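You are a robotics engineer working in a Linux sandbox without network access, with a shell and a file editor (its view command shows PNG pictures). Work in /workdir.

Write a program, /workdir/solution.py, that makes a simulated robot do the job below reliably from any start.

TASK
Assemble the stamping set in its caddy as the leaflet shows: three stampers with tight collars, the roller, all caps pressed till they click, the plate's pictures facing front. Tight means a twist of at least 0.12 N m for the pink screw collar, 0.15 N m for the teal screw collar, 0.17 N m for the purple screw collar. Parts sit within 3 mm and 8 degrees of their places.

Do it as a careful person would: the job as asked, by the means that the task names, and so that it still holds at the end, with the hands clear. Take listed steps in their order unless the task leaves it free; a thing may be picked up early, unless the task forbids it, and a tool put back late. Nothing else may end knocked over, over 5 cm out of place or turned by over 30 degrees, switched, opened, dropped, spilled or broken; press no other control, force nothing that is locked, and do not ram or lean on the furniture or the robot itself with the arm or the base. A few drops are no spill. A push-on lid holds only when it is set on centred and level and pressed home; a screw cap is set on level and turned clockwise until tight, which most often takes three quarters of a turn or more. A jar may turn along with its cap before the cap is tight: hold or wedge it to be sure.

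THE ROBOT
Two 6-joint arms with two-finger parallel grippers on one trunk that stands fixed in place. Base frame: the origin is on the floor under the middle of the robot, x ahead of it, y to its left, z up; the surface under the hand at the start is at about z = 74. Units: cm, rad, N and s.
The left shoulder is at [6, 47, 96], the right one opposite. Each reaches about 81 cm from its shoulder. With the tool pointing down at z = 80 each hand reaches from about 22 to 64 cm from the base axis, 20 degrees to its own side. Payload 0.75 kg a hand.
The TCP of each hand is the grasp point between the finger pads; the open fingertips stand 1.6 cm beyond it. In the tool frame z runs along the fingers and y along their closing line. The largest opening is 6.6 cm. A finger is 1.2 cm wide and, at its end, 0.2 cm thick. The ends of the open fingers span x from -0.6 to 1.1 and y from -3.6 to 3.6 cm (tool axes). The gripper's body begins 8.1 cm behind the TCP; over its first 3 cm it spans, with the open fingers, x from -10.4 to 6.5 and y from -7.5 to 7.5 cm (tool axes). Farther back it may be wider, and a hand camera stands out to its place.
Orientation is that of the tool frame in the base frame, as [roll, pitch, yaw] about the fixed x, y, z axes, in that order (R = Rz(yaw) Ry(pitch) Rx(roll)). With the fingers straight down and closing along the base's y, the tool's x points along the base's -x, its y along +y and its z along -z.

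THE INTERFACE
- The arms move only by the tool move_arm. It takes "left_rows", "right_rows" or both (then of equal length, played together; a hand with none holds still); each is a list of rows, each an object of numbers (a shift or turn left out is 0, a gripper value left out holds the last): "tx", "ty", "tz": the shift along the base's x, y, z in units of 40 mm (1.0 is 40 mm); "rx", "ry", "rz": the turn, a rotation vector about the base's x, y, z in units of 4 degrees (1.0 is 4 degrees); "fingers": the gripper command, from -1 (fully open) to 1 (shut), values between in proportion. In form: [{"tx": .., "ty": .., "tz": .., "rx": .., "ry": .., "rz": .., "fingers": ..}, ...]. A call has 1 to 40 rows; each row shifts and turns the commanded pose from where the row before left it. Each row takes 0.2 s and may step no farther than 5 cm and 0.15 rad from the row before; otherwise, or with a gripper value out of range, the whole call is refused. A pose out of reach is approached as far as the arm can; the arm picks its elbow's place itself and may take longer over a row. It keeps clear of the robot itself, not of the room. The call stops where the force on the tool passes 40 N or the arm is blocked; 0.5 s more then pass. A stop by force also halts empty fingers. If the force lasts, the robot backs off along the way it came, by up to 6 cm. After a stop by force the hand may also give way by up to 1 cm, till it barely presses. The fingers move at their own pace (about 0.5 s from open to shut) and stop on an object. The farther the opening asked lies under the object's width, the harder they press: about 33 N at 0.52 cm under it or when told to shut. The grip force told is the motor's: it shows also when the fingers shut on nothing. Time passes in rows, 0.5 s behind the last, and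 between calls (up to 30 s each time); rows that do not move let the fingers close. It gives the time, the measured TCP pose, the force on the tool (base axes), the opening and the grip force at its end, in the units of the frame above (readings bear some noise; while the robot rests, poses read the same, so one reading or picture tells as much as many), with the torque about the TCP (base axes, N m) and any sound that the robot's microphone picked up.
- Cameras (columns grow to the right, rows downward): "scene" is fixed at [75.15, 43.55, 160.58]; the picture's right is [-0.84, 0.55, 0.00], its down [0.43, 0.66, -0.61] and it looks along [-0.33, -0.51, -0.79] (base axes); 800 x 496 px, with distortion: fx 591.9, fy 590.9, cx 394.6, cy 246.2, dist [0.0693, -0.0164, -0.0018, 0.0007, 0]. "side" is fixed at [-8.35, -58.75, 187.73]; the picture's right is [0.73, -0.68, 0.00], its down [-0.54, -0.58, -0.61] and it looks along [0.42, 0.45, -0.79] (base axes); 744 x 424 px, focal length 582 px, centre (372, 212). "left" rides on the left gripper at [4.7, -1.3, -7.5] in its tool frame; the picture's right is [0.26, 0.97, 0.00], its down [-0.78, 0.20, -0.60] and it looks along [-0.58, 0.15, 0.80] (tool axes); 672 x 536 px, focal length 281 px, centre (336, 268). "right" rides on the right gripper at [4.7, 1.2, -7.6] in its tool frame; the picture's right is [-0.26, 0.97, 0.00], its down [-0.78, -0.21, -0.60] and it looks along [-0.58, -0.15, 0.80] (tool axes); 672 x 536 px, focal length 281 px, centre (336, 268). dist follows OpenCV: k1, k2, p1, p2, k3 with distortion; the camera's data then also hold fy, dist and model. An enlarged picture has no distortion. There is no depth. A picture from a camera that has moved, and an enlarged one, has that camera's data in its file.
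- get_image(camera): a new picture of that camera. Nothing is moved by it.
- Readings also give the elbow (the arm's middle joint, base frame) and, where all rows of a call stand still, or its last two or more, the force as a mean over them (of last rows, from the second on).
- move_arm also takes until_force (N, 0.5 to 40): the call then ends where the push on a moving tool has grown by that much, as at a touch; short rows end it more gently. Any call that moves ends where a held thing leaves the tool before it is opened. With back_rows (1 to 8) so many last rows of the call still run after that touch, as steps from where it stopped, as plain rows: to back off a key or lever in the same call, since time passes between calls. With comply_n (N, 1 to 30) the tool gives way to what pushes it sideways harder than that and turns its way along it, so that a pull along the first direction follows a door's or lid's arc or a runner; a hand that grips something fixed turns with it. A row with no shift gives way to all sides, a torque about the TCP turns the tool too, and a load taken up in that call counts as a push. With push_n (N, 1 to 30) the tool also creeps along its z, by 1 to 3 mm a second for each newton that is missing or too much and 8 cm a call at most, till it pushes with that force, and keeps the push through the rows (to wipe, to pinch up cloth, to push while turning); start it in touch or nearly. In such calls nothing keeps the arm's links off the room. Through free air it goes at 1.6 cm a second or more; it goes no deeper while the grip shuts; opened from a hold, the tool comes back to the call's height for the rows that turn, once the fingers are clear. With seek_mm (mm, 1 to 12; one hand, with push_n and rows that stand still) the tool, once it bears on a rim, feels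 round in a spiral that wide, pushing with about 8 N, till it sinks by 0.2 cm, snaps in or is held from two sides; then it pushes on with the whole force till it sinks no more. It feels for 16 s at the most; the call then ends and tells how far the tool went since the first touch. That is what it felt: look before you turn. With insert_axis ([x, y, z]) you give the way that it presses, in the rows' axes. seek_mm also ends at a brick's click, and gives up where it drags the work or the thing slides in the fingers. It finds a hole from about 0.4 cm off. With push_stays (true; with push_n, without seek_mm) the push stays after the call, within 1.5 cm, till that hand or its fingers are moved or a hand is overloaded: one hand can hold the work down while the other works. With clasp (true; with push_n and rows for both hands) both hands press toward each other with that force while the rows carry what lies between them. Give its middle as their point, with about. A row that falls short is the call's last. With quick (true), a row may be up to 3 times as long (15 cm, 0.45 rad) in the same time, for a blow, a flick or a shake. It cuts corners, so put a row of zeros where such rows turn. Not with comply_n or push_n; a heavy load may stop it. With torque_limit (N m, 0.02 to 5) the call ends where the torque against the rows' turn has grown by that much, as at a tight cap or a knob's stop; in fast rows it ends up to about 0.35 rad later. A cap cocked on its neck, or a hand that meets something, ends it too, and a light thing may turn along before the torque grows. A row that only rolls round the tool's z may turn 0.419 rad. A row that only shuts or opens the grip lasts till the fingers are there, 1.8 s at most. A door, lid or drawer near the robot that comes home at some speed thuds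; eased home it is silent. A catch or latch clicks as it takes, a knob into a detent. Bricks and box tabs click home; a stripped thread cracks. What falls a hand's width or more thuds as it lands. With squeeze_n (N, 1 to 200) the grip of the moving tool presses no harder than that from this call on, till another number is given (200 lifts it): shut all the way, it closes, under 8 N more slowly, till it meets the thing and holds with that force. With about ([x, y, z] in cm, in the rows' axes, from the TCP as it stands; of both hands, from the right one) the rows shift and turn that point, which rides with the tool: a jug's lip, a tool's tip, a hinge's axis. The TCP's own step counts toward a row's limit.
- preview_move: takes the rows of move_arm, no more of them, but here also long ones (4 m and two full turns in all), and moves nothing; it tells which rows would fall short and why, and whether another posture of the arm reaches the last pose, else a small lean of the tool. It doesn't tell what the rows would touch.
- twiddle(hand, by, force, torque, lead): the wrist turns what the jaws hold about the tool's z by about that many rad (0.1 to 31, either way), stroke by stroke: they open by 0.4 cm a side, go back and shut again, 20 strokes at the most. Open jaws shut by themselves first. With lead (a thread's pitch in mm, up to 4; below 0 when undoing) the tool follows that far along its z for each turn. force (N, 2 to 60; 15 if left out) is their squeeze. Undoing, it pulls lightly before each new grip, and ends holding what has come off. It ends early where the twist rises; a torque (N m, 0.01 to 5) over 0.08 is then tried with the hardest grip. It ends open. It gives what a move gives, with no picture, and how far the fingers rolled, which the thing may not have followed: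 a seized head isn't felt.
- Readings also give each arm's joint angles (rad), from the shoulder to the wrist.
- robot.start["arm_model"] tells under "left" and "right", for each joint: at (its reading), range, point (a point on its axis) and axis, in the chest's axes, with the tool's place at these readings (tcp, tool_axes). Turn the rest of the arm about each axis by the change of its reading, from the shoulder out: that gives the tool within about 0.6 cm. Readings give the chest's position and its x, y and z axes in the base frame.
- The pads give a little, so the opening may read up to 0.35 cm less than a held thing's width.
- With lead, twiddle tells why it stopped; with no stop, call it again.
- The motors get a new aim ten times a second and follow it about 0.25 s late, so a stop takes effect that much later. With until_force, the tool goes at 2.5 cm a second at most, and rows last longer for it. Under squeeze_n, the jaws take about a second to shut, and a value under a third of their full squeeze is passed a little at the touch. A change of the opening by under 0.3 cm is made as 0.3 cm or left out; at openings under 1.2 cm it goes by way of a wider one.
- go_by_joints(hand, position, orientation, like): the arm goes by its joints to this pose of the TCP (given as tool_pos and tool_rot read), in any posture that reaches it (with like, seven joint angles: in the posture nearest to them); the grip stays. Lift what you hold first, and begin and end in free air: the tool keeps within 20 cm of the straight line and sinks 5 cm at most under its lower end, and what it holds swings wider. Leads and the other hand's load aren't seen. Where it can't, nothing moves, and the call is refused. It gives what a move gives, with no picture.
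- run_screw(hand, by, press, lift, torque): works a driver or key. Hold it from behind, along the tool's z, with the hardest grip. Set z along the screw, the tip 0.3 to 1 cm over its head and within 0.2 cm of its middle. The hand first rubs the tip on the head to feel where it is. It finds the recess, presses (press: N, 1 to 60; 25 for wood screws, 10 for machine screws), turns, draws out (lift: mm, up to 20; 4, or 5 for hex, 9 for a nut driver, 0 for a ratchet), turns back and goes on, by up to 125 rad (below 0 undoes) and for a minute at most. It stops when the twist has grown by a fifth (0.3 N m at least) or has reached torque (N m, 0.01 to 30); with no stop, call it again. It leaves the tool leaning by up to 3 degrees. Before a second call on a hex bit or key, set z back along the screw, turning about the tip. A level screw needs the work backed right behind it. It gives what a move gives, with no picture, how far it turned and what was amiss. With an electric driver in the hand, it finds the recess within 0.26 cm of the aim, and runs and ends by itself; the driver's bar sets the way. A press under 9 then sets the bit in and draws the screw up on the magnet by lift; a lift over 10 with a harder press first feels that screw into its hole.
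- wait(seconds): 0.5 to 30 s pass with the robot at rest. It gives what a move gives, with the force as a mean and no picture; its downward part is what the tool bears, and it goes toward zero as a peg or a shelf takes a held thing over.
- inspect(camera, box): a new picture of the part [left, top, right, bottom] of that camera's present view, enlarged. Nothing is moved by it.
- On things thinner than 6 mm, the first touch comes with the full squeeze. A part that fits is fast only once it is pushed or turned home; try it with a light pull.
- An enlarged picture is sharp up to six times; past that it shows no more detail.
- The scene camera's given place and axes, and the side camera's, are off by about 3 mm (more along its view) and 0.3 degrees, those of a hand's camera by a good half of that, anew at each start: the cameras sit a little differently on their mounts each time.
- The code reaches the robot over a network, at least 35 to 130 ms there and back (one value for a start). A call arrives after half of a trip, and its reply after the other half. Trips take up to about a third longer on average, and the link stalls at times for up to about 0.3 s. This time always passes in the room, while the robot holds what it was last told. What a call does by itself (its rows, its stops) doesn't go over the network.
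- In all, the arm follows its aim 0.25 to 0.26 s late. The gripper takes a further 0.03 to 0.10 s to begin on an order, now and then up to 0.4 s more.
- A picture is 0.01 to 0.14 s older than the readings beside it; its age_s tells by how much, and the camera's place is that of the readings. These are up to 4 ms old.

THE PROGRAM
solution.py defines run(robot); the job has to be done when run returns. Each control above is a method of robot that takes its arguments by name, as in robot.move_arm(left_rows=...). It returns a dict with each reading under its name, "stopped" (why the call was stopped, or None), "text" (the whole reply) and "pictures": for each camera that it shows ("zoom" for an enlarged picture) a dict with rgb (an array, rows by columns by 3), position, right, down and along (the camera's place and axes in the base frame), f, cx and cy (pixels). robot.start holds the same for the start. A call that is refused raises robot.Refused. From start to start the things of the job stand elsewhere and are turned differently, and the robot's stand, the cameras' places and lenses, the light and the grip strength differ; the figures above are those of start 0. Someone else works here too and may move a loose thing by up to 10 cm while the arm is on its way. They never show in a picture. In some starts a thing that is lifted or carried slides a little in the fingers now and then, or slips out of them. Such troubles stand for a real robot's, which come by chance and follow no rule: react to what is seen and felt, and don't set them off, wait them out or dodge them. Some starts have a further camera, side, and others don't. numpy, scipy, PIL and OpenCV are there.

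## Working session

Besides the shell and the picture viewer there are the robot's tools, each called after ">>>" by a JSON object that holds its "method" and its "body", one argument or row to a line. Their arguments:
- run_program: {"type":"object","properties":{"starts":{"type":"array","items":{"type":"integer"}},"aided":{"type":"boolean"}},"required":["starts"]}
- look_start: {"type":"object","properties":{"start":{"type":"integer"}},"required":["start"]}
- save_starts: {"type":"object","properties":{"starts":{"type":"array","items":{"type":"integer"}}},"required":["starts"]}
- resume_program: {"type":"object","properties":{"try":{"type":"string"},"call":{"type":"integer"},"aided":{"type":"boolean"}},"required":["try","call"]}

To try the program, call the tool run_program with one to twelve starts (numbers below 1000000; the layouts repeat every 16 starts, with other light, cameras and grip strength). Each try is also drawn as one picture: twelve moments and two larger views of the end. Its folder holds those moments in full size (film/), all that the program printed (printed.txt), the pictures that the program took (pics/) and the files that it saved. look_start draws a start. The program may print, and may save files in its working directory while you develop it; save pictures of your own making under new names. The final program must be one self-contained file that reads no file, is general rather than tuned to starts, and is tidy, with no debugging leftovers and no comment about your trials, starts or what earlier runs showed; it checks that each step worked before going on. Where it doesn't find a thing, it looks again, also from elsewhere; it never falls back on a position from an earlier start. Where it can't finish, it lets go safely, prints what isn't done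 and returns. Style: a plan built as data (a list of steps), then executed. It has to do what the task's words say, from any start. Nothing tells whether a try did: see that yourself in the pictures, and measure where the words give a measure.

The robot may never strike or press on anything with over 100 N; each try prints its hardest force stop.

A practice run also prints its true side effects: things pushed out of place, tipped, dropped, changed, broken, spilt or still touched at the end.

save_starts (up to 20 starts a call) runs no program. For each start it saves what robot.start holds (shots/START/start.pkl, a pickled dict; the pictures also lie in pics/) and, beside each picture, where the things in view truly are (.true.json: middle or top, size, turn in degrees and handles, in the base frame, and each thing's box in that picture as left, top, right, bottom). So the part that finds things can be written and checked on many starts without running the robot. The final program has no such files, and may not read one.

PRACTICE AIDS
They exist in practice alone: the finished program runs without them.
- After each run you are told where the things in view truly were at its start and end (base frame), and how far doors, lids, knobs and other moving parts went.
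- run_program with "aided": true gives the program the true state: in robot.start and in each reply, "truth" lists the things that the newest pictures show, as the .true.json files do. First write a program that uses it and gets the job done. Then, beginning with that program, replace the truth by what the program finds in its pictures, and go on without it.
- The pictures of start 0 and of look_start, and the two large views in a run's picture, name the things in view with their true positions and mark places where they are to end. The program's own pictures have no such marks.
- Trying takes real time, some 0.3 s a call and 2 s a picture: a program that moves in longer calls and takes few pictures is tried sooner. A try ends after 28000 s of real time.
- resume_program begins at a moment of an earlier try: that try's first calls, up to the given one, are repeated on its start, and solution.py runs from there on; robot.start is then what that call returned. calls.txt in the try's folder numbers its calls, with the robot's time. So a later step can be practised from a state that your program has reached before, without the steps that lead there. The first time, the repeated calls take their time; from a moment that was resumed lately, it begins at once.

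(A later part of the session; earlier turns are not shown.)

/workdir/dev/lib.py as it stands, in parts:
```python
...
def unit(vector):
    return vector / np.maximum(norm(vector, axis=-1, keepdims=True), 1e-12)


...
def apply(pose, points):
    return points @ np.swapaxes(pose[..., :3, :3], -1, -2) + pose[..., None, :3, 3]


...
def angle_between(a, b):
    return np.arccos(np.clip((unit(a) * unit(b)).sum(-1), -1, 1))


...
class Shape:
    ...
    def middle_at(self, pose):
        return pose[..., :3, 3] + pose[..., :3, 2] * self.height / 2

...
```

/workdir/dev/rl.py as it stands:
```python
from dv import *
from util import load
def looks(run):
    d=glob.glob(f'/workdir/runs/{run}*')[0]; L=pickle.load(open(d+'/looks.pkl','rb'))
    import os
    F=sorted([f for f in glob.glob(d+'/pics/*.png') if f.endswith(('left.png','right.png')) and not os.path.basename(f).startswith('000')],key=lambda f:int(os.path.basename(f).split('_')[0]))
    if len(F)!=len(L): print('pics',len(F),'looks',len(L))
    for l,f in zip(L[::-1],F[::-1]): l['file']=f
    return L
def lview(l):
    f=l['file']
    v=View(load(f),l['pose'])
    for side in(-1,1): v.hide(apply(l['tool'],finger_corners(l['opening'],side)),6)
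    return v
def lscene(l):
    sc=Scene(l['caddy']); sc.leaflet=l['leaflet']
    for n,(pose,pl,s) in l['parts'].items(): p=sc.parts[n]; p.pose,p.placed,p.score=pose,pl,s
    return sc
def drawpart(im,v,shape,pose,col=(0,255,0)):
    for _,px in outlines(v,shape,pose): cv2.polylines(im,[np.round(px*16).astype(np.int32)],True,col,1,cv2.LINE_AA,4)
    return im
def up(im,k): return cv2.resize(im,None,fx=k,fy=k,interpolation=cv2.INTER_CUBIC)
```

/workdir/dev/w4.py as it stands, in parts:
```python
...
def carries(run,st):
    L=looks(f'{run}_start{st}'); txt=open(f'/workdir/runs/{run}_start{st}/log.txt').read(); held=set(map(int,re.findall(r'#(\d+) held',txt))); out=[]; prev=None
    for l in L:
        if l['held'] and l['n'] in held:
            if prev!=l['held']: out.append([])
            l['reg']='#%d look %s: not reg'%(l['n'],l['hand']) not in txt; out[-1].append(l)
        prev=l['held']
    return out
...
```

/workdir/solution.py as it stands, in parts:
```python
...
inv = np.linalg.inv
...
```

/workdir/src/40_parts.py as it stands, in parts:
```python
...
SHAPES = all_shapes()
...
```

```bash
cd /workdir; cat src/30_view.py
```

```text
# ---------------------------------------------------------------- pictures

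# Hue and its spread in degrees, and the saturations between which a colour begins to count.
HUES = {'pink': (343, 22, 0.14, 0.3), 'teal': (183, 22, 0.2, 0.36), 'purple': (268, 20, 0.16, 0.3),
        'yellow': (46, 12, 0.44, 0.58)}


def ramp(value, low, high):
    return np.clip((value - low) / (high - low), 0, 1)


def camera_of(picture):
    return make_pose(picture['position'], np.array([picture[k] for k in ('right', 'down', 'along')]).T)


def upright_pose(pose):
    """The pose with its axes made exactly square."""
    return make_pose(pose[:3, 3], Rotation.from_matrix(pose[:3, :3]).as_matrix())


class Image:
    """Pixels and the feature maps made from them.

    Fineness is in pixels per cm; clear marks the usable pixels; zones number the backgrounds.
    """

    def __init__(self, rgb, fineness=None):
        self.rgb, self.fineness, self.maps = rgb, fineness, {}
        self.clear = np.ones(rgb.shape[:2], np.uint8)
        self.zones = np.zeros_like(self.clear)

    def feature(self, name):
        if name not in self.maps:
            self.maps[name] = self.compute(name).astype(np.float32)
        return self.maps[name]

    def compute(self, name):
        if name == 'smooth':
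            return cv2.GaussianBlur(self.rgb.astype(np.float32), (0, 0), 0.8)
        smooth = self.feature('smooth')
        if name == 'hsv':
            return cv2.cvtColor(smooth / 255, cv2.COLOR_RGB2HSV)
        if name == 'light':
            return np.log(smooth.mean(2) + 15)
        if name == 'warmth':
            return np.log((smooth[..., 0] + 15) / (smooth[..., 2] + 15))
        if name == 'blue':
            red, green, blue = np.moveaxis(smooth, 2, 0)
            blueness = (blue - np.maximum(green, 2 * red - green)) / (blue + 30)
            behind = [blueness[self.zones == zone] for zone in np.unique(self.zones)]
            usual = np.clip(max(np.percentile(values, 35) for values in behind if values.size > blueness.size / 12), 0, 0.13)
            return ramp(blueness, usual + 0.03, usual + 0.2)
        hue, saturation, value = np.moveaxis(self.feature('hsv'), 2, 0)
        if name == 'saturation':
            return saturation
        if name == 'pale':
            return self.paleness() * ramp(saturation, 0.4, 0.28)
        middle, width, pale, full = HUES[name]
        fitting = ramp(np.abs(wrap(hue - middle, 360)), 1.4 * width, 0.8 * width)
        return fitting * ramp(saturation, pale, full) * ramp(saturation * value, 0.02, 0.05)

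    def paleness(self):
        """How much whiter each pixel is than any background that may lie behind it."""
        result = np.ones(self.clear.shape, np.float32)
        margin = np.ones((2 * int(0.25 * self.fineness) + 3,) * 2, np.uint8)
        for zone in np.unique(self.zones):
            inside = (self.zones == zone) & (self.clear > 0)
            if inside.sum() > self.fineness ** 2:
                filled = np.where(inside[..., None], self.rgb, np.median(self.rgb[inside], 0).astype(np.uint8))
                behind = cv2.medianBlur(filled, min(int(4.5 * self.fineness) * 2 + 1, 255))
                red, _, blue = np.moveaxis(np.log((self.feature('smooth') + 15) / (behind + 15.0)), 2, 0)
                whiter = ramp(np.maximum(blue, 1.6 * (blue - red) + 0.3 * np.minimum(red, 0)), 0.03, 0.2)
                near = cv2.dilate((self.zones == zone).astype(np.uint8), margin) > 0
                result[near] = np.minimum(result, whiter)[near]
        return result

    def evidence(self, colour):
        """How much each pixel looks like a part of this colour, the glints on it included."""
        likeness = self.feature(colour)
        if colour in ('pale', 'blue'):
            return likeness
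        if (colour, 'glints') not in self.maps:
            light, glints = self.feature('light'), np.zeros_like(likeness)
            for outline in cv2.findContours((likeness > 0.5).astype(np.uint8), cv2.RETR_EXTERNAL, cv2.CHAIN_APPROX_SIMPLE)[0]:
                if len(outline) > 8:
                    hull = cv2.fillConvexPoly(np.zeros_like(self.clear), cv2.convexHull(outline), 1) > 0
                    usual = np.median(light[hull & (likeness > 0.5)])
                    glints[hull] = ramp(light[hull], usual + 0.2, usual + 0.5) * ramp(self.feature('warmth')[hull], 0.25, 0.12)
            self.maps[colour, 'glints'] = np.maximum(likeness, 0.8 * glints)
        return self.maps[colour, 'glints']


class View(Image):
    """A picture and the pose of its camera."""

    def __init__(self, picture, pose):
        self.pose, rgb = pose, picture['rgb']
        self.focal = np.array([picture['f'], picture.get('fy', picture['f'])])
        self.centre = np.array([picture['cx'], picture['cy']]) - 0.5
        if 'dist' in picture:
            matrix = np.array([[self.focal[0], 0, self.centre[0]], [0, self.focal[1], self.centre[1]], [0, 0, 1]])
            rgb = cv2.undistort(rgb, matrix, np.asarray(picture['dist'], float))
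        super().__init__(rgb)

    def crop(self, point, half, fineness):
        """The view straight toward a point, out to half cm from it, at no more than this fineness."""
        along = unit(point - self.eye)
        right = unit(np.cross(self.pose[:3, 1], along))
        axes, distance = np.c_[right, np.cross(along, right), along], norm(point - self.eye)
        native = self.scale(point)
        fineness = min(fineness, max(native, 8.0))
        size, focal = 2 * int(half * fineness), fineness * distance
        grid = np.dstack([*(np.indices((size, size))[::-1] - (size - 1) / 2) / focal, np.ones((size, size))])
        pixels = self.project(self.eye + grid @ axes.T * distance)
        rgb = cv2.GaussianBlur(self.rgb, (0, 0), 0.4 * native / fineness) if native > 1.3 * fineness else self.rgb
        crop = View({'rgb': self.sample(rgb, pixels), 'f': focal, 'cx': size / 2, 'cy': size / 2}, make_pose(self.eye, axes))
        crop.fineness = fineness
        crop.clear = (self.sample(self.clear.astype(np.float32), pixels) > 0.99).astype(np.uint8)
        return crop

    @property
    def eye(self):
        return self.pose[:3, 3]

    def local(self, points):
        return (points - self.eye) @ self.pose[:3, :3]

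    def project(self, points):
        local = self.local(points)
        return local[..., :2] / np.maximum(local[..., 2:], 0.3) * self.focal + self.centre

    def scale(self, point):
        """Pixels per cm at this point."""
        return self.focal[0] / max(self.local(point)[2], 1.0)

    def on_level(self, pixels, height):
        rays = np.concatenate([(pixels - self.centre) / self.focal, np.ones_like(pixels[..., :1])], -1)
        rays = rays @ self.pose[:3, :3].T
        return self.eye + rays * (height - self.eye[2]) / np.minimum(rays[..., 2:], -1e-3)

    @staticmethod
    def sample(image, pixels):
        flat = np.clip(pixels, -1e4, 1e4).astype(np.float32).reshape(-1, pixels.shape[-2], 2)
        values = cv2.remap(image, flat, None, cv2.INTER_LINEAR)
        return values.reshape(pixels.shape[:-1] + image.shape[2:])

    def hide(self, points, margin, mask=None, value=0):
        """Blanks the convex body with these corners, and margin pixels round it."""
        local = self.local(points)
        ahead, behind = local[local[:, 2] >= 0.5], local[local[:, 2] < 0.5]
        if not len(ahead):
            return
        share = (ahead[:, None, 2:] - 0.5) / (ahead[:, None, 2:] - behind[None, :, 2:])
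        local = np.r_[ahead, (ahead[:, None] + share * (behind[None] - ahead[:, None])).reshape(-1, 3)]
        hull = cv2.convexHull(np.round(local[:, :2] / local[:, 2:] * self.focal + self.centre).astype(np.int32))
        mask = self.clear if mask is None else mask
        cv2.fillConvexPoly(mask, hull, value)
        cv2.polylines(mask, [hull], True, value, max(1, int(2 * margin)))


@dataclass
class Edges:
    """Points on a model's edges, the outward normals in the picture and what to look for there."""
    points: np.ndarray
    normals: np.ndarray
    style: np.ndarray
    colour: str = ''


OUTLINE, CREASE, DARKER, WARMER = range(4)


def edge_strength(view, edges, pixels):
    """How much each place along each normal (at half-pixel steps) looks like the edge sought."""
    def fall(values, gap):
        padded = np.pad(values, [(0, 0), (gap, gap)] + [(0, 0)] * (values.ndim - 2), 'edge')
        return padded[:, :-2 * gap], padded[:, 2 * gap:]

    if not edges.colour:
        darker = np.subtract(*fall(view.sample(view.feature('light'), pixels), 2))
        warmer = -np.subtract(*fall(view.sample(view.feature('warmth'), pixels), 2))
        return np.where(edges.style[:, None] == DARKER, darker, warmer)
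    inner, outer = fall(view.sample(view.feature('smooth'), pixels), 2)
    contrast = norm(inner - outer, axis=-1) / (0.5 * norm(inner + outer, axis=-1) + 50)
    on_outline = edges.style[:, None] == OUTLINE
    if edges.colour == 'pale':
        bluer = (inner - outer)[..., 2] / (0.5 * (inner + outer)[..., 2] + 30)
        greyer = -np.subtract(*fall(view.sample(view.feature('saturation'), pixels), 2))
        return np.where(on_outline, 1.5 * (np.maximum(bluer, 0) + np.maximum(greyer, 0)), contrast)
    inside, outside = fall(view.sample(view.feature(edges.colour), pixels), 5)
    return contrast * np.where(on_outline, inside * (1 - 0.85 * outside), np.maximum(inside, outside))


def find_edges(view, edges, reach, clear):
    """Distances (pixels) along the normals to the picture's edges, and which were found and in view."""
    steps = np.arange(-np.ceil(reach) - 2.5, np.ceil(reach) + 2.6, 0.5)
    middles = view.project(edges.points)
    pixels = middles[:, None] + steps[:, None] * edges.normals[:, None]
    usable = view.sample(clear, pixels) > 0
    strength = edge_strength(view, edges, pixels)
    peaks = (strength >= np.roll(strength, 1, 1)) & (strength >= np.roll(strength, -1, 1))
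    peaks &= (np.abs(steps) <= reach) & np.roll(usable, 3, 1) & np.roll(usable, -3, 1)
    best = np.clip(np.argmax(strength * peaks * np.exp(-0.7 * (steps / reach) ** 2), 1), 1, len(steps) - 2)
    rows = np.arange(len(best))
    before, peak, after = (strength[rows, best + k] for k in (-1, 0, 1))
    offsets = steps[best] + 0.25 * np.clip((before - after) / np.minimum(before - 2 * peak + after, -1e-6), -1, 1)
    middle = len(steps) // 2
    in_view = usable[:, middle - 3] & usable[:, middle + 3] & (view.local(edges.points)[:, 2] > 2)
    return offsets, in_view & peaks[rows, best] & (peak > 0.025), in_view


@dataclass
class Fit:
    pose: np.ndarray
    information: np.ndarray
    support: float
    count: int


def fit_edges(views, model, pose, freedom, reaches, pivot=None, masks=None):
    """Fits a pose to the edges in the views.

    model(view, pose) gives the edges; freedom is the 6 x n matrix whose columns are the
    twists about the pivot, one standard deviation long, by which the pose may be off.
    """
    pivot = pose[:3, 3] if pivot is None else pivot
    start, amounts = shift(-pivot) @ pose, np.zeros(freedom.shape[1])
    masks = masks or [view.clear for view in views]
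    information, support, count = np.zeros((6, 6)), 0.0, 0
    for reach in reaches:
        slopes, offsets, count = [np.zeros((0, 6))], [np.zeros(0)], 0
        for view, clear in zip(views, masks):
            edges = model(view, pose)
            if not len(edges.points):
                continue
            offset, found, in_view = find_edges(view, edges, reach, clear)
            local, normals = view.local(edges.points[found]), edges.normals[found] * view.focal
            along = np.c_[normals, -(normals * local[:, :2]).sum(1) / local[:, 2]] / local[:, 2:]
            along = along @ view.pose[:3, :3].T
            slopes.append(np.c_[along, np.cross(edges.points[found] - pivot - freedom[:3] @ amounts, along)])
            offsets.append(offset[found])
            count += in_view.sum()
        slopes, offsets = np.concatenate(slopes), np.concatenate(offsets)
        design, change, width = slopes @ freedom, np.zeros_like(amounts), max(0.3 * reach, 0.6)
        weights = np.ones(len(offsets))
        for spread in (2 * width, width, width, width):
            weights = 1 / (1 + ((offsets - design @ change) / spread) ** 2) ** 2 / (2 * width) ** 2
            normal = design.T @ (design * weights[:, None]) + np.eye(len(amounts))
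            change = np.linalg.solve(normal, design.T @ (weights * offsets) - amounts)
        amounts = amounts + change
        twist = freedom @ amounts
        pose = make_pose(pivot + twist[:3], rotation_of(twist[3:])) @ start
        information = slopes.T @ (slopes * weights[:, None])
        support = (np.abs(offsets - design @ change) < 0.6 * reach).sum() / max(count, 1)
    return Fit(pose, information, support, count)


def best_placing(view, feature, points, signs, place, spread, tries=1500, rounds=5, seed=0):
    """Searches by sampling for the placing at which a pattern of signs best matches a feature map.

    place(amounts) gives the poses of the pattern's points for rows of amounts.
    """
    random = np.random.default_rng(seed)
    image = np.dstack([cv2.GaussianBlur(feature, (0, 0), 1.5), view.clear.astype(np.float32)])
    middle, scatter, best, score = np.zeros(len(spread)), np.diag(spread), None, -1.0
    for _ in range(rounds):
        amounts = middle + random.standard_normal((tries, len(spread))) @ scatter.T
        amounts[0] = middle if best is None else best
        values, seen = np.moveaxis(view.sample(image, view.project(apply(place(amounts), points))), -1, 0)
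        total = seen.sum(1, keepdims=True) + 1e-6
        values = values - (values * seen).sum(1, keepdims=True) / total
        pattern = signs - (signs * seen).sum(1, keepdims=True) / total
        scores = (values * pattern * seen).sum(1) / np.sqrt(
            (values ** 2 * seen).sum(1) * (pattern ** 2 * seen).sum(1) + 1.0)
        scores *= np.minimum(total[:, 0] / (0.35 * len(points)), 1)
        elite = amounts[np.argsort(-scores)[:25]]
        best, score = elite[0], scores.max()
        middle = elite[:5].mean(0)
        scatter = np.linalg.cholesky(np.cov(elite.T) + np.diag((0.02 * spread) ** 2))
    return best, score
```

```bash
cd /workdir/dev; cat > x1.py <<'E'
from w4 import *
from collections import defaultdict
R=defaultdict(list)
for st in (32,35,36,37,39,40,41,42,43,46):
    txt=open(f'/workdir/runs/024_start{st}/log.txt').read()
    lowers=list(map(int,re.findall(r'#(\d+) lower from',txt)))
    for c in carries('024',st):
        name=c[0]['held']; sh=SHAPES[name]; kind=name.split()[-1]
        if len(c)<4 or kind=='plate': continue
        first=min([n for n in lowers if n>=c[0]['n']],default=0)
        cc=[l for l in c if l['n']<=first]
        if len(cc)<4: continue
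        H=[inv(l['pose'])@l['parts'][name][0] for l in cc]   # H[0] pre-grasp, H[1] grounded, H[2] first lifted ...
        l=cc[-1]
        if not l['reg'] or l['truth'][name]['tilt']>20: continue
        u=unit(-l['tool'][:2,0]); row=[]
        for h in (H[1],H[2],H[-1]):
            e=sh.middle_at(l['pose']@h)-l['off']-l['truth'][name]['centre']; row+=[e[:2]@u,e[:2]@[-u[1],u[0]],e[2],np.degrees(angle_between((l['pose']@h)[:3,2],Z))-l['truth'][name]['tilt']]
        g=cc[0]; e=sh.middle_at(g['pose']@H[1])-g['off']-g['truth'][name]['centre']; ug=unit(-g['tool'][:2,0])
        R[kind].append([st,cc[0]['n'],g['reg'],e[:2]@ug,e[2],*row])
for k,v in R.items():
    v=np.array(v,float); print(k,len(v),'reg at pick',v[:,2].mean()); print('  median',np.median(v[:,3:],0)); print('  mad   ',1.48*np.median(abs(v[:,3:]-np.median(v[:,3:],0)),0)); print('  sd    ',v[:,3:].std(0))
    if k=='collar': print(v)
E
python x1.py
```

```text
barrel 31 reg at pick 0.22580645161290322
  median [ 0.14  0.07  0.09 -0.    0.11 -0.58  0.08 -0.01  0.11 -0.75  0.08 -0.    0.09 -0.89]
  mad    [0.15 0.13 0.08 0.04 0.1  0.32 0.07 0.04 0.11 0.69 0.07 0.04 0.04 0.36]
  sd     [0.37 0.16 0.11 0.05 0.32 1.22 0.11 0.05 0.32 1.23 0.12 0.05 0.44 1.15]
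jelly 32 reg at pick 0.125
  median [ 0.03  0.14  0.04 -0.01  0.15 -0.4   0.04 -0.01  0.15 -0.5   0.04 -0.01  0.14 -0.78]
  mad    [0.1  0.05 0.08 0.04 0.07 0.49 0.07 0.04 0.06 0.54 0.08 0.05 0.05 0.22]
  sd     [0.11 0.07 0.07 0.06 0.08 0.49 0.07 0.06 0.08 0.58 0.08 0.07 0.06 0.6 ]
collar 29 reg at pick 0.20689655172413793
  median [ 0.09  0.06  0.03 -0.    0.07 -0.16  0.02 -0.    0.08 -0.33  0.02  0.    0.08 -0.65]
  mad    [0.08 0.07 0.08 0.04 0.06 0.84 0.07 0.04 0.05 0.81 0.08 0.04 0.05 1.12]
  sd     [0.09 0.06 0.07 0.08 0.07 1.45 0.07 0.08 0.07 1.5  0.07 0.08 0.07 1.49]
[[  32.    394.      0.      0.14   -0.      0.04    0.01    0.03   -0.8     0.02    0.01    0.06   -0.81   -0.01    0.02    0.05   -0.65]
 [  32.    579.      0.      0.09    0.08    0.03   -0.03    0.12    0.18    0.05   -0.03    0.11    0.23    0.05   -0.03    0.1     0.19]
 [  35.    447.      0.      0.06    0.01   -0.17    0.08    0.15   -0.3    -0.15    0.05    0.19   -0.19   -0.17    0.06    0.18   -0.6 ]
 [  35.    857.      0.      0.1     0.04   -0.07    0.22    0.17   -0.39   -0.07    0.22    0.16   -0.56   -0.06    0.22    0.14   -0.78]
 [  35.   1042.      0.      0.09    0.04    0.01   -0.02    0.06    0.31    0.     -0.02    0.06    0.29   -0.04   -0.01    0.08    0.33]
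 [  36.    355.      0.      0.1     0.1    -0.02   -0.03    0.11   -0.48   -0.02   -0.02    0.12   -0.64   -0.03   -0.02    0.1    -0.73]
 [  36.    543.      0.      0.06    0.08    0.06    0.01    0.18    0.44    0.07    0.01    0.17    0.19    0.07    0.01    0.16    0.13]
 [  36.    738.      0.      0.08    0.11   -0.02   -0.      0.09   -1.6    -0.02   -0.      0.09   -1.47   -0.02   -0.      0.09   -1.63]
 [  37.    383.      0.      0.04   -0.1    -0.04    0.      0.07   -0.16   -0.04   -0.      0.07   -0.33   -0.06    0.01    0.06   -0.69]
 [  37.    552.      0.      0.17   -0.09    0.04   -0.09    0.15    0.49    0.03   -0.09    0.12    0.5     0.03   -0.1     0.13    0.4 ]
 [  37.    819.      0.     -0.08    0.06    0.03   -0.02    0.07   -6.87    0.02   -0.02    0.06   -7.21    0.02   -0.02    0.06   -7.85]
 [  39.    542.      1.      0.07    0.03    0.11    0.06   -0.05   -0.83    0.1     0.06   -0.04   -0.88    0.09    0.08   -0.06   -0.93]
 [  39.    710.      0.      0.25   -0.02    0.11   -0.     -0.06   -1.18    0.09   -0.03   -0.04   -1.62    0.08    0.02   -0.04   -1.76]
 [  39.    775.      1.     -0.02    0.13    0.18    0.04    0.03   -0.02    0.16    0.03    0.05   -0.54    0.13    0.04    0.08   -0.8 ]
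 [  40.    368.      0.      0.2     0.01    0.01   -0.02    0.02   -0.73    0.01   -0.01    0.03   -0.47    0.01   -0.      0.     -0.7 ]
 [  40.    537.      0.      0.34    0.1     0.04    0.02    0.07    0.78    0.02    0.02    0.05    0.51    0.03    0.02    0.04    0.02]
 [  40.    742.      0.      0.14    0.06    0.12   -0.03    0.25   -0.8     0.12   -0.02    0.25   -0.72    0.11   -0.03    0.25   -0.82]
 [  41.    550.      1.     -0.02   -0.04   -0.03   -0.12    0.06    0.24   -0.04   -0.1     0.08    0.08   -0.04   -0.12    0.07   -0.78]
 [  41.    718.      0.      0.2    -0.      0.09    0.18    0.11   -1.73    0.08    0.17    0.11   -1.29    0.07    0.17    0.1    -1.9 ]
 [  41.    920.      1.      0.12    0.11    0.14    0.23    0.07    2.16    0.14    0.23    0.08    2.31    0.1     0.24    0.14    0.1 ]
 [  42.    455.      1.      0.11    0.09    0.03   -0.07    0.03    0.26    0.04   -0.06    0.04    0.15    0.     -0.07    0.04    0.16]
 [  42.    674.      0.      0.12    0.11    0.01   -0.03    0.07   -0.64   -0.     -0.04    0.07   -0.49   -0.02   -0.03    0.07   -0.53]
 [  42.    896.      0.     -0.01    0.04    0.01   -0.      0.11    0.28   -0.     -0.      0.11    0.63   -0.      0.01    0.1     0.1 ]
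 [  43.    469.      0.      0.01    0.05   -0.03   -0.05    0.07   -0.65   -0.02   -0.05    0.08   -0.8    -0.04   -0.05    0.06   -0.86]
 [  43.    667.      1.      0.24    0.12    0.1     0.04    0.17    0.61    0.11    0.04    0.16    0.11    0.13    0.04    0.13    0.11]
 [  43.    860.      0.      0.07    0.1     0.08    0.01    0.18   -0.61    0.08    0.02    0.17   -0.88    0.08    0.02    0.16   -0.83]
 [  46.    348.      0.      0.02    0.12    0.01   -0.04    0.09    0.56    0.01   -0.03    0.11    0.54   -0.     -0.03    0.08    0.28]
 [  46.    522.      0.      0.11    0.06    0.12   -0.05    0.07    0.04    0.11   -0.05    0.07    0.42    0.1    -0.03    0.06    0.26]
 [  46.    695.      0.     -0.01    0.13    0.09   -0.      0.2     0.47    0.08    0.      0.22    0.4     0.06    0.      0.21    0.16]]
cap 29 reg at pick 0.6206896551724138
  median [ 0.04  0.07  0.11  0.02  0.03 -0.14  0.1   0.02  0.03 -0.03  0.11  0.02  0.01 -0.73]
  mad    [0.13 0.06 0.04 0.05 0.06 0.71 0.04 0.04 0.05 0.76 0.05 0.07 0.04 0.14]
  sd     [0.12 0.06 0.08 0.08 0.05 0.92 0.08 0.08 0.05 0.94 0.08 0.08 0.05 0.65]
handle 8 reg at pick 0.125
  median [ 0.07 -0.02  0.07 -0.08  0.07  0.22  0.1  -0.08  0.06  0.23  0.13 -0.1  -0.    0.16]
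  mad    [0.09 0.08 0.08 0.11 0.08 0.82 0.08 0.11 0.06 0.38 0.06 0.09 0.08 0.1 ]
  sd     [0.1  0.11 0.06 0.13 0.13 2.04 0.06 0.13 0.12 1.07 0.06 0.12 0.07 0.47]
roll 8 reg at pick 0.25
  median [ 0.1   0.09 -0.04 -0.04  0.1  -0.69 -0.05 -0.04  0.1  -0.65 -0.05 -0.03  0.11 -0.8 ]
  mad    [0.04 0.04 0.09 0.1  0.09 0.08 0.09 0.1  0.09 0.13 0.09 0.11 0.06 0.13]
  sd     [0.05 0.05 0.09 0.09 0.07 0.27 0.08 0.09 0.07 0.28 0.09 0.09 0.05 0.4 ]
```

```bash
cd /workdir/dev; cat > x2.py <<'E'
from w4 import *
for st in (32,35,36,37,39,40,41,42,43,46):
    txt=open(f'/workdir/runs/024_start{st}/log.txt').read()
    lowers=list(map(int,re.findall(r'#(\d+) lower from',txt)))
    print(st,'slips',re.findall(r'#(\d+) move_arm STOP the held',txt))
    for c in carries('024',st):
        name=c[0]['held']; sh=SHAPES[name]
        first=min([n for n in lowers if n>=c[0]['n']],default=1e9)
        cc=[l for l in c if l['n']<=first]
        if len(cc)<3: continue
        P=np.array([apply(inv(l['tool']),(np.array(l['truth'][name]['centre'])+l['off'])[None])[0] for l in cc])
        H=inv(cc[1]['tool'])@cc[1]['parts'][name][0]
        T=[l['truth'][name]['tilt']-np.degrees(np.arccos(np.clip((l['tool']@H)[2,2],-1,1))) for l in cc]
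        d=P-P[0]
        if abs(d).max()>.33 or np.ptp(T)>3.5:
            print('  ',name,' | '.join('#%d%s %s %.0f e%s'%(l['n'],'' if l['reg'] else 'u',x,t,(inv(l['tool'])@np.r_[sh.middle_at(l['parts'][name][0]),1])[:3]-p) for l,x,t,p in list(zip(cc,d,T,P))[1:4]))
E
python x2.py
```

```text
32 slips []
   end cap #1465 [ 0.01 -0.02  0.02] 1 e[ 0.13 -0.04  0.  ] | #1470 [ 0.33 -0.1  -0.06] 1 e[-0.2   0.03  0.08] | #1473 [ 0.3  -0.1  -0.06] 0 e[-0.16  0.04  0.1 ]
35 slips []
   purple barrel #79 [ 0.11  0.03 -0.01] -1 e[-0.3   0.01  0.1 ] | #84 [-0.01  0.05  0.14] 2 e[-0.17  0.   -0.03] | #87 [-0.02 -0.02  0.15] 0 e[-0.14  0.07 -0.04]
   handle #1347u [-0.07  0.03  0.02] 0 e[ 0.21 -0.01  0.01] | #1352 [0.29 0.06 0.3 ] 4 e[-0.15 -0.04 -0.24] | #1357 [0.25 0.11 0.35] -3 e[-0.12 -0.11  0.2 ]
36 slips []
   purple barrel #141u [ 0.01 -0.05  0.01] -1 e[ 0.19 -0.16 -0.25] | #146 [ 0.36 -0.31 -0.25] 0 e[-0.16  0.1  -0.  ] | #155 [ 0.41 -0.24 -0.38] 0 e[-0.2   0.04  0.09]
   purple jelly #241u [ 0.08 -0.02 -0.01] -1 e[ 0.13 -0.54 -0.33] | #246 [ 0.29 -0.55 -0.32] -1 e[-0.07  0.01 -0.02] | #251 [ 0.38 -0.6  -0.3 ] -0 e[-0.17  0.05 -0.01]
   plate #1253 [-0.2   0.    0.02] -1 e[-0.18  0.1  -0.12] | #1258 [-0.31  0.09  0.  ] 0 e[-0.09  0.03 -0.1 ] | #1265 [-0.4   0.18 -0.01] 1 e[-0.04 -0.03 -0.09]
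37 slips []
39 slips []
40 slips []
   pink jelly #332u [0.09 0.02 0.09] -0 e[-0.22  0.04 -0.23] | #337 [0.07 0.09 0.35] 1 e[-0.13 -0.04 -0.43] | #340 [0.08 0.14 0.35] -1 e[-0.09 -0.09 -0.08]
   teal cap #977 [-0.08 -0.01 -0.08] -2 e[ 0.08 -0.06  0.06] | #982 [ 0.06  0.11 -0.05] 2 e[-0.06 -0.17  0.02] | #985 [ 0.11  0.14 -0.07] 3 e[-0.13 -0.21  0.03]
   pink cap #1015u [-0.06  0.07  0.03] -1 e[-0.28  0.15  0.05] | #1020 [-0.1   0.37  0.03] 1 e[-0.23 -0.15  0.07] | #1023 [-0.22  0.23  0.07] 1 e[-0.11 -0.01  0.01]
   teal barrel #1304u [0.6  0.02 1.92] 9 e[-2.68 -0.12 -2.04] | #1309 [-0.58 -0.41  2.06] 18 e[-1.5   0.31 -2.18] | #1318 [-1.11  0.2   1.33] 15 e[-1.47 -0.24 -1.73]
   pink cap #1637u [-0.01  0.05  0.02] -2 e[-0.05 -0.    0.05] | #1642 [ 0.17  0.1  -0.02] 2 e[-0.23 -0.05  0.06] | #1647u [0.12 0.05 0.02] 1 e[-0.16  0.01  0.01]
   handle #1713u [-0.06  0.01  0.02] 0 e[-0.04  0.19  0.05] | #1718 [-0.11  0.38  0.09] 1 e[-0.01 -0.18 -0.01] | #1727 [-0.02  0.38  0.13] 0 e[-0.08 -0.18 -0.05]
   roll #1774u [ 0.02 -0.07  0.07] 0 e[-0.16  0.3  -0.17] | #1779 [-0.11  0.35  0.13] 0 e[-0.02 -0.12 -0.24] | #1786 [-0.12  0.33  0.09] 0 e[-0.02 -0.11 -0.17]
   end cap #1818u [ 0.02 -0.   -0.11] -0 e[ 0.09 -0.05 -0.14] | #1823 [ 0.33 -0.07 -0.25] 0 e[-0.22 -0.   -0.  ] | #1828 [ 0.23 -0.1  -0.23] -1 e[-0.12  0.05  0.02]
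   plate #1856 [-0.02 -0.07  0.06] -0 e[ 0.06 -0.08 -0.23] | #1861 [ 0.05 -0.11 -0.22] 0 e[-0.03 -0.04  0.06] | #1870u [ 0.09 -0.08  0.15] 2 e[-0.1  -0.1  -0.29]
41 slips []
   pink collar #922 [ 0.04 -0.02 -0.08] -1 e[-0.19 -0.07  0.03] | #927 [-0.04 -0.35 -0.07] 2 e[-0.11  0.26  0.01] | #936 [ 0.02 -0.31  0.01] -1 e[-0.17  0.23 -0.11]
   plate #1441 [-0.02  0.06  0.02] -1 e[ 0.07 -0.04 -0.14] | #1446 [ 0.2  -0.15  0.26] 3 e[-0.15  0.2  -0.37] | #1455u [ 0.17 -0.09  0.25] -1 e[-0.11  0.16 -0.31]
42 slips []
   purple barrel #154u [ 0.01  0.02 -0.  ] -2 e[ 0.05 -0.23 -0.06] | #159 [ 0.3  -0.19  0.01] 2 e[-0.23 -0.01 -0.08] | #168 [ 0.22 -0.2   0.02] -1 e[-0.13 -0.02 -0.06]
43 slips []
46 slips []
   purple cap #880 [-0.02  0.02  0.04] -2 e[-0.25 -0.08 -0.03] | #885 [-0.07 -0.08 -0.09] 2 e[-0.19  0.04  0.08] | #888 [-0.02 -0.08 -0.09] -2 e[-0.25  0.07  0.1 ]
```

```bash
cd /workdir/dev; python w1.py | cut -c1-420; for s in 32 35 36 40 41 42 43 46; do echo "== $s"; awk '/^STEP 19/,/^STEP 22/' ../runs/024_start$s/log.txt | grep -E "line_up|lowered|not reg|=> truth|TROUBLE" | cut -c1-130 | awk '{printf "%s;", $0} END{print ""}' | sed 's/  */ /g; s/look [a-z]*: not registered/U/g; s/line_up handle//g; s/ F \[[^]]*\]//g' | cut -c1-900; done
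```

```text
('barrel', True) 30 ok 26 held err [0.08 0.   0.08] [0.08 0.04 0.09] base fit [0. 0.] [0. 0.] tilt [1.17 0.  ]
    true offset ok: -0.13,-0.08 -0.11,0.04 -0.08,0.07 -0.07,0.08 -0.21,-0.07 -0.04,-0.09 -0.15,-0.04 0.00,0.03 -0.09,0.01 -0.10,-0.01 0.12,0.00 -0.09,-0.02 -0.14,0.00 -0.04,0.10 -0.11,0.01 -0.15,-0.04 -0.13,0.05 -0.27,0.02 -0.12,-0.09 -0.02,0.11 -0.00,0.00 -0.05,-0.09 0.01,0.00 -0.13,-0.07 -0.20,0.11 -0.06,-0.10
    fail: -0.08,0.02(2,0) -0.00,-0.00(0,0) -0.10,0.04(1,0) -0.32,-0.09(2,0)
('cap', False) 1 ok 0 held err [ 0.51 -0.3   0.04] [0. 0. 0.] base fit [ 0.29 -0.3 ] [0. 0.] tilt [2. 0.]
    true offset ok: 
    fail: -0.22,0.03(2,0)
('cap', True) 22 ok 22 held err [ 0.06  0.01 -0.  ] [0.08 0.07 0.11] base fit [0.01 0.03] [0.08 0.08] tilt [2.5 0. ]
    true offset ok: 0.06,0.08 -0.10,0.03 -0.09,-0.03 0.00,0.00 0.00,0.00 0.04,0.09 -0.11,0.17 -0.06,0.08 -0.12,0.08 -4.98,1.22 0.10,0.02 -0.05,-0.09 0.00,0.00 -0.04,-0.09 0.09,0.05 -0.11,0.09 -0.10,0.00 0.00,0.00 -0.09,-0.04 -0.09,-0.04 0.00,0.00 -0.08,-0.05
    fail: 
('collar', False) 2 ok 0 held err [ 0.08 -0.03  0.11] [0.17 0.   0.02] base fit [ 0.06 -0.01] [0.02 0.02] tilt [1. 0.]
    true offset ok: 
    fail: -0.03,0.09(1,0) 0.10,-0.01(1,0)
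('collar', True) 29 ok 22 held err [-0.01 -0.02  0.09] [0.13 0.06 0.07] base fit [ 0.04 -0.05] [0.11 0.04] tilt [0.93 0.28]
    true offset ok: 0.14,-0.02 0.00,0.00 0.00,0.00 0.06,-0.08 0.00,0.00 0.14,-0.03 0.10,-0.02 0.00,0.00 -0.05,-0.13 0.00,0.00 0.08,0.06 0.04,-0.09 -0.06,-0.08 -0.20,-0.02 0.09,0.11 0.08,-0.06 0.00,0.00 0.05,-0.09 0.04,-0.09 0.10,0.01 0.03,-0.10 0.12,-0.07
    fail: 0.14,-0.02(1,0) 0.09,0.04(0,0) 0.40,0.05(8,8) -0.28,-0.15(2,0) 0.20,-0.10(0,0) 0.20,-0.01(1,0) 0.14,-0.03(1,0)
('handle', True) 8 ok 6 held err [ 0.12 -0.04 -0.02] [0.06 0.12 0.07] base fit [0. 0.] [0. 0.] tilt [0.38 0.  ]
    true offset ok: -0.18,0.11 -0.14,0.09 0.04,0.17 -0.16,0.12 -0.11,-0.04 -0.17,-0.25
    fail: -0.13,-0.04(1,0) -0.01,0.17(0,0)
('jelly', True) 32 ok 27 held err [0.04 0.   0.12] [0.06 0.05 0.06] base fit [0.12 0.01] [0.06 0.06] tilt [0.72 0.  ]
    true offset ok: 0.14,0.02 0.10,-0.02 -0.05,-0.22 0.00,0.00 0.10,0.01 0.22,0.01 0.00,0.00 0.20,-0.02 0.12,0.08 0.00,0.00 0.10,0.02 -0.00,0.10 0.09,0.05 0.10,-0.00 0.14,0.02 0.00,0.00 0.03,0.09 0.08,-0.06 0.04,-0.09 0.00,0.00 0.10,0.01 0.06,0.08 0.09,-0.05 0.10,-0.03 0.00,0.00 0.13,0.07 0.00,0.00
    fail: 0.19,-0.12(0,0) 0.21,-0.07(2,0) 0.12,0.07(0,0) 0.00,0.00(1,0) 0.09,-0.05(1,0)
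== 32
 #1411 U; #1415 U; #1421 U; #1423 U; #1428  s0.75 sup0.77 moved [-0.01 0. 0. ] err [ 0.23 -0.03 -0.01] tilt 1/0; #1431  s0.64 sup0.73 moved [-0.01 0. 0. ] err [ 0.25 -0.05 -0.01] tilt 1/0; #1440 lowered True [-0.03 0.16 0.02]; => truth [51.4, -12.1, 83.5] tilt 0 yaw 105.0 off seat [-0.15 0.15 0.01]; #1470  s0.45 sup0.75 moved [-0. 0. -0.] err [ 0.11 0.03 -0.01] tilt 1/0; #1473  s0.35 sup0.61 moved [0. 0. 0.] err [ 0.13 0.06 -0.01] tilt 2/0; #1475 lowered True [-0.08 -0.08 -0.07]; => truth [51.3, -12.2, 86.7] tilt 0 yaw 157.0 off seat [-0.18 -0.2 -0.09]; => truth [51.4, -12.2, 86.6] tilt 0 yaw 157.0 off seat [-0.08 -0.2 -0.09];
== 35
 #1372 U; #1376 U; #1382 U; #1384 U; #1389  s0.63 sup0.67 moved [ 0. 0.01 -0. ] err [ 0.03 -0.02 0.01] tilt 0/0; #1394  s0.53 sup0.58 moved [-0. 0. 0.] err [0.02 0.03 0.01] tilt 1/0; #1405 lowered True [-0.07 0.37 -0. ]; => truth [51.7, -17.3, 83.5] tilt 0 yaw -28.0 off seat [ 0.08 -0.03 -0.01]; #1433  s0.40 sup0.64 moved [0. 0. 0.] err [-0.05 -0.03 0.02] tilt 0/0; #1436  s0.37 sup0.66 moved [0. 0. 0.] err [-0.03 -0.02 0.02] tilt 0/0; #1438 lowered True [ 0.05 0.02 -0.09]; => truth [51.7, -17.3, 86.7] tilt 0 yaw 161.0 off seat [-0.01 0.01 -0.12]; => truth [51.7, -17.3, 86.6] tilt 0 yaw 160.0 off seat [-0.01 0.01 -0.12];
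== 36
 #1132 U; #1136 U; #1142 U; #1144 U; #1149  s0.87 sup0.94 moved [0. 0.03 0.02] err [0.14 0.12 0.03] tilt 2/0; #1154  s0.81 sup0.97 moved [-0. 0. 0.01] err [0.15 0.03 0.04] tilt 1/0; #1163 lowered True [0.03 0.16 0.05]; => truth [51.5, -12.2, 83.5] tilt 0 yaw -157.0 off seat [-0.15 -0.03 -0.04]; #1191  s0.31 sup0.55 moved [-0. -0.01 -0. ] err [0.11 0.07 0.04] tilt 1/0; #1198  s0.34 sup0.67 moved [ 0. -0. 0.] err [0.14 0.06 0.04] tilt 1/0; #1207  s0.33 sup0.62 moved [-0. 0. 0.] err [0.14 0.06 0.04] tilt 1/0; #1209 lowered True [-0.04 0.01 -0.11]; => truth [51.5, -12.2, 86.7] tilt 0 yaw 148.0 off seat [-0.17 -0.18 -0.14]; => truth [51.5, -12.2, 86.6] tilt 0 yaw 148.0 off seat [-0.17 -0.18 -0.14];
== 40
 #1762 U; #1766 U; #1772 U; #1774 U; #1779  s0.85 sup0.93 moved [0.03 0. 0. ] err [0.2 0.09 0. ] tilt 1/0; #1786  s0.65 sup0.73 moved [ 0. 0. -0.] err [0.18 0.1 0. ] tilt 1/0; #1795 lowered True [0.01 0.18 0.17]; => truth [46.5, -17.5, 83.5] tilt 0 yaw 106.0 off seat [-0.18 -0.09 -0. ]; #1816 U; #1818 U; #1823  s0.25 sup0.42 moved [-0. -0. -0.] err [0.12 0.06 0. ] tilt 1/0; #1828  s0.30 sup0.53 moved [-0.01 -0. -0. ] err [0.11 0.03 0. ] tilt 2/0; #1831  s0.29 sup0.53 moved [-0. 0. 0.] err [0.11 0.04 0. ] tilt 2/0; #1833 lowered True [-0.1 0.01 -0.09]; => truth [46.5, -17.6, 86.7] tilt 0 yaw 102.0 off seat [-0.07 -0.01 -0.1 ]; => truth [46.5, -17.6, 86.7] tilt 0 yaw 102.0 off seat [-0.07 -0.01 0. ];
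== 41
 #1354  s0.86 sup0.94 moved [-0. -0.01 0. ] err [-0.06 -0.05 0.02] tilt 0/0; #1357  s0.80 sup0.91 moved [-0. -0. 0.01] err [-0.06 -0.04 0.03] tilt 0/0; #1366 lowered True [ 0.1 -0.07 0.03]; => truth [46.7, -17.4, 83.5] tilt 0 yaw 156.0 off seat [ 0.06 -0.06 -0.03]; #1394  s0.02 sup0.00 moved [0. 0. 0.] err [-0.06 -0.04 0.03] tilt 0/0; #1401  s0.07 sup0.10 moved [ 0. -0. -0.] err [-0.05 -0.05 0.03] tilt 0/0; #1403 lowered True [-0.22 0.04 -0.1 ]; => truth [46.7, -17.4, 86.7] tilt 0 yaw 25.0 off seat [ 0.03 -0.06 -0.13]; => truth [46.7, -17.3, 86.6] tilt 0 yaw 25.0 off seat [ 0.03 0.04 -0.13];
== 42
 #1288 U; #1292 U; #1298 U; #1300 U; #1305  s0.90 sup0.97 moved [-0. 0.02 0.02] err [-0.08 -0.04 0.02] tilt 1/0; #1308  s0.85 sup1.00 moved [0. 0.02 0.01] err [-0.06 -0.01 0.03] tilt 1/0; #1317 lowered True [0.04 0.01 0.08]; => truth [41.6, -12.1, 83.5] tilt 0 yaw -9.0 off seat [ 0.07 0.11 -0.03]; #1345  s0.39 sup0.61 moved [0.01 0.01 0. ] err [-0.03 0.01 0.03] tilt 1/0; #1352  s0.36 sup0.66 moved [0. 0. 0.] err [-0.01 0.02 0.04] tilt 1/0; #1361  s0.36 sup0.62 moved [0. 0. 0.] err [0. 0.02 0.04] tilt 1/0; #1363 lowered True [-0.03 0.07 -0.13]; => truth [41.5, -12.1, 86.7] tilt 0 yaw 159.0 off seat [-0.11 0.03 -0.14]; => truth [41.6, -12.2, 86.6] tilt 0 yaw 159.0 off seat [-0.01 -0.07 -0.14];
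== 43
 #1281 U; #1285 U; #1291 U; #1293 U; #1298  s0.83 sup0.88 moved [-0.01 0.01 -0.01] err [ 0.08 0.05 -0. ] tilt 1/0; #1307  s0.69 sup0.78 moved [-0. -0. -0.01] err [ 0.08 0.07 -0.01] tilt 1/0; #1316 lowered True [-0.08 0.09 -0. ]; => truth [51.5, -12.2, 83.5] tilt 0 yaw 104.0 off seat [-0.08 0.03 0.01]; #1339 U; #1341 U; #1346  s0.25 sup0.43 moved [ 0. -0. 0.] err [ 0.09 0.05 -0.01] tilt 1/0; #1351  s0.23 sup0.48 moved [0. 0. 0.] err [ 0.11 0.13 -0.01] tilt 1/0; #1353 lowered True [-0. -0.02 -0.18]; => truth [51.5, -12.3, 86.7] tilt 0 yaw -67.0 off seat [-0.1 -0.26 -0.09]; => truth [51.5, -12.3, 86.6] tilt 0 yaw -67.0 off seat [-0.1 -0.26 -0.09];
== 46
 #1043  s0.91 sup0.98 moved [-0. -0.01 0.01] err [ 0.17 -0.01 0.03] tilt 0/0; #1046  s0.85 sup0.98 moved [ 0. -0.01 0.01] err [ 0.17 -0.01 0.05] tilt 0/0; #1055 lowered True [0.02 0.12 0.09]; => truth [46.4, -17.3, 83.5] tilt 0 yaw 157.0 off seat [-0.17 0.01 -0.05]; #1083  s0.46 sup0.83 moved [0. 0. 0.] err [0.19 0.04 0.05] tilt 1/0; #1086  s0.46 sup0.83 moved [0. 0. 0.] err [0.2 0.04 0.05] tilt 1/0; #1088 lowered True [-0.05 0.01 -0.04]; => truth [46.4, -17.3, 86.7] tilt 0 yaw 58.0 off seat [-0.22 -0.08 -0.15]; => truth [46.4, -17.3, 86.6] tilt 0 yaw 58.0 off seat [-0.22 -0.08 -0.15];
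```

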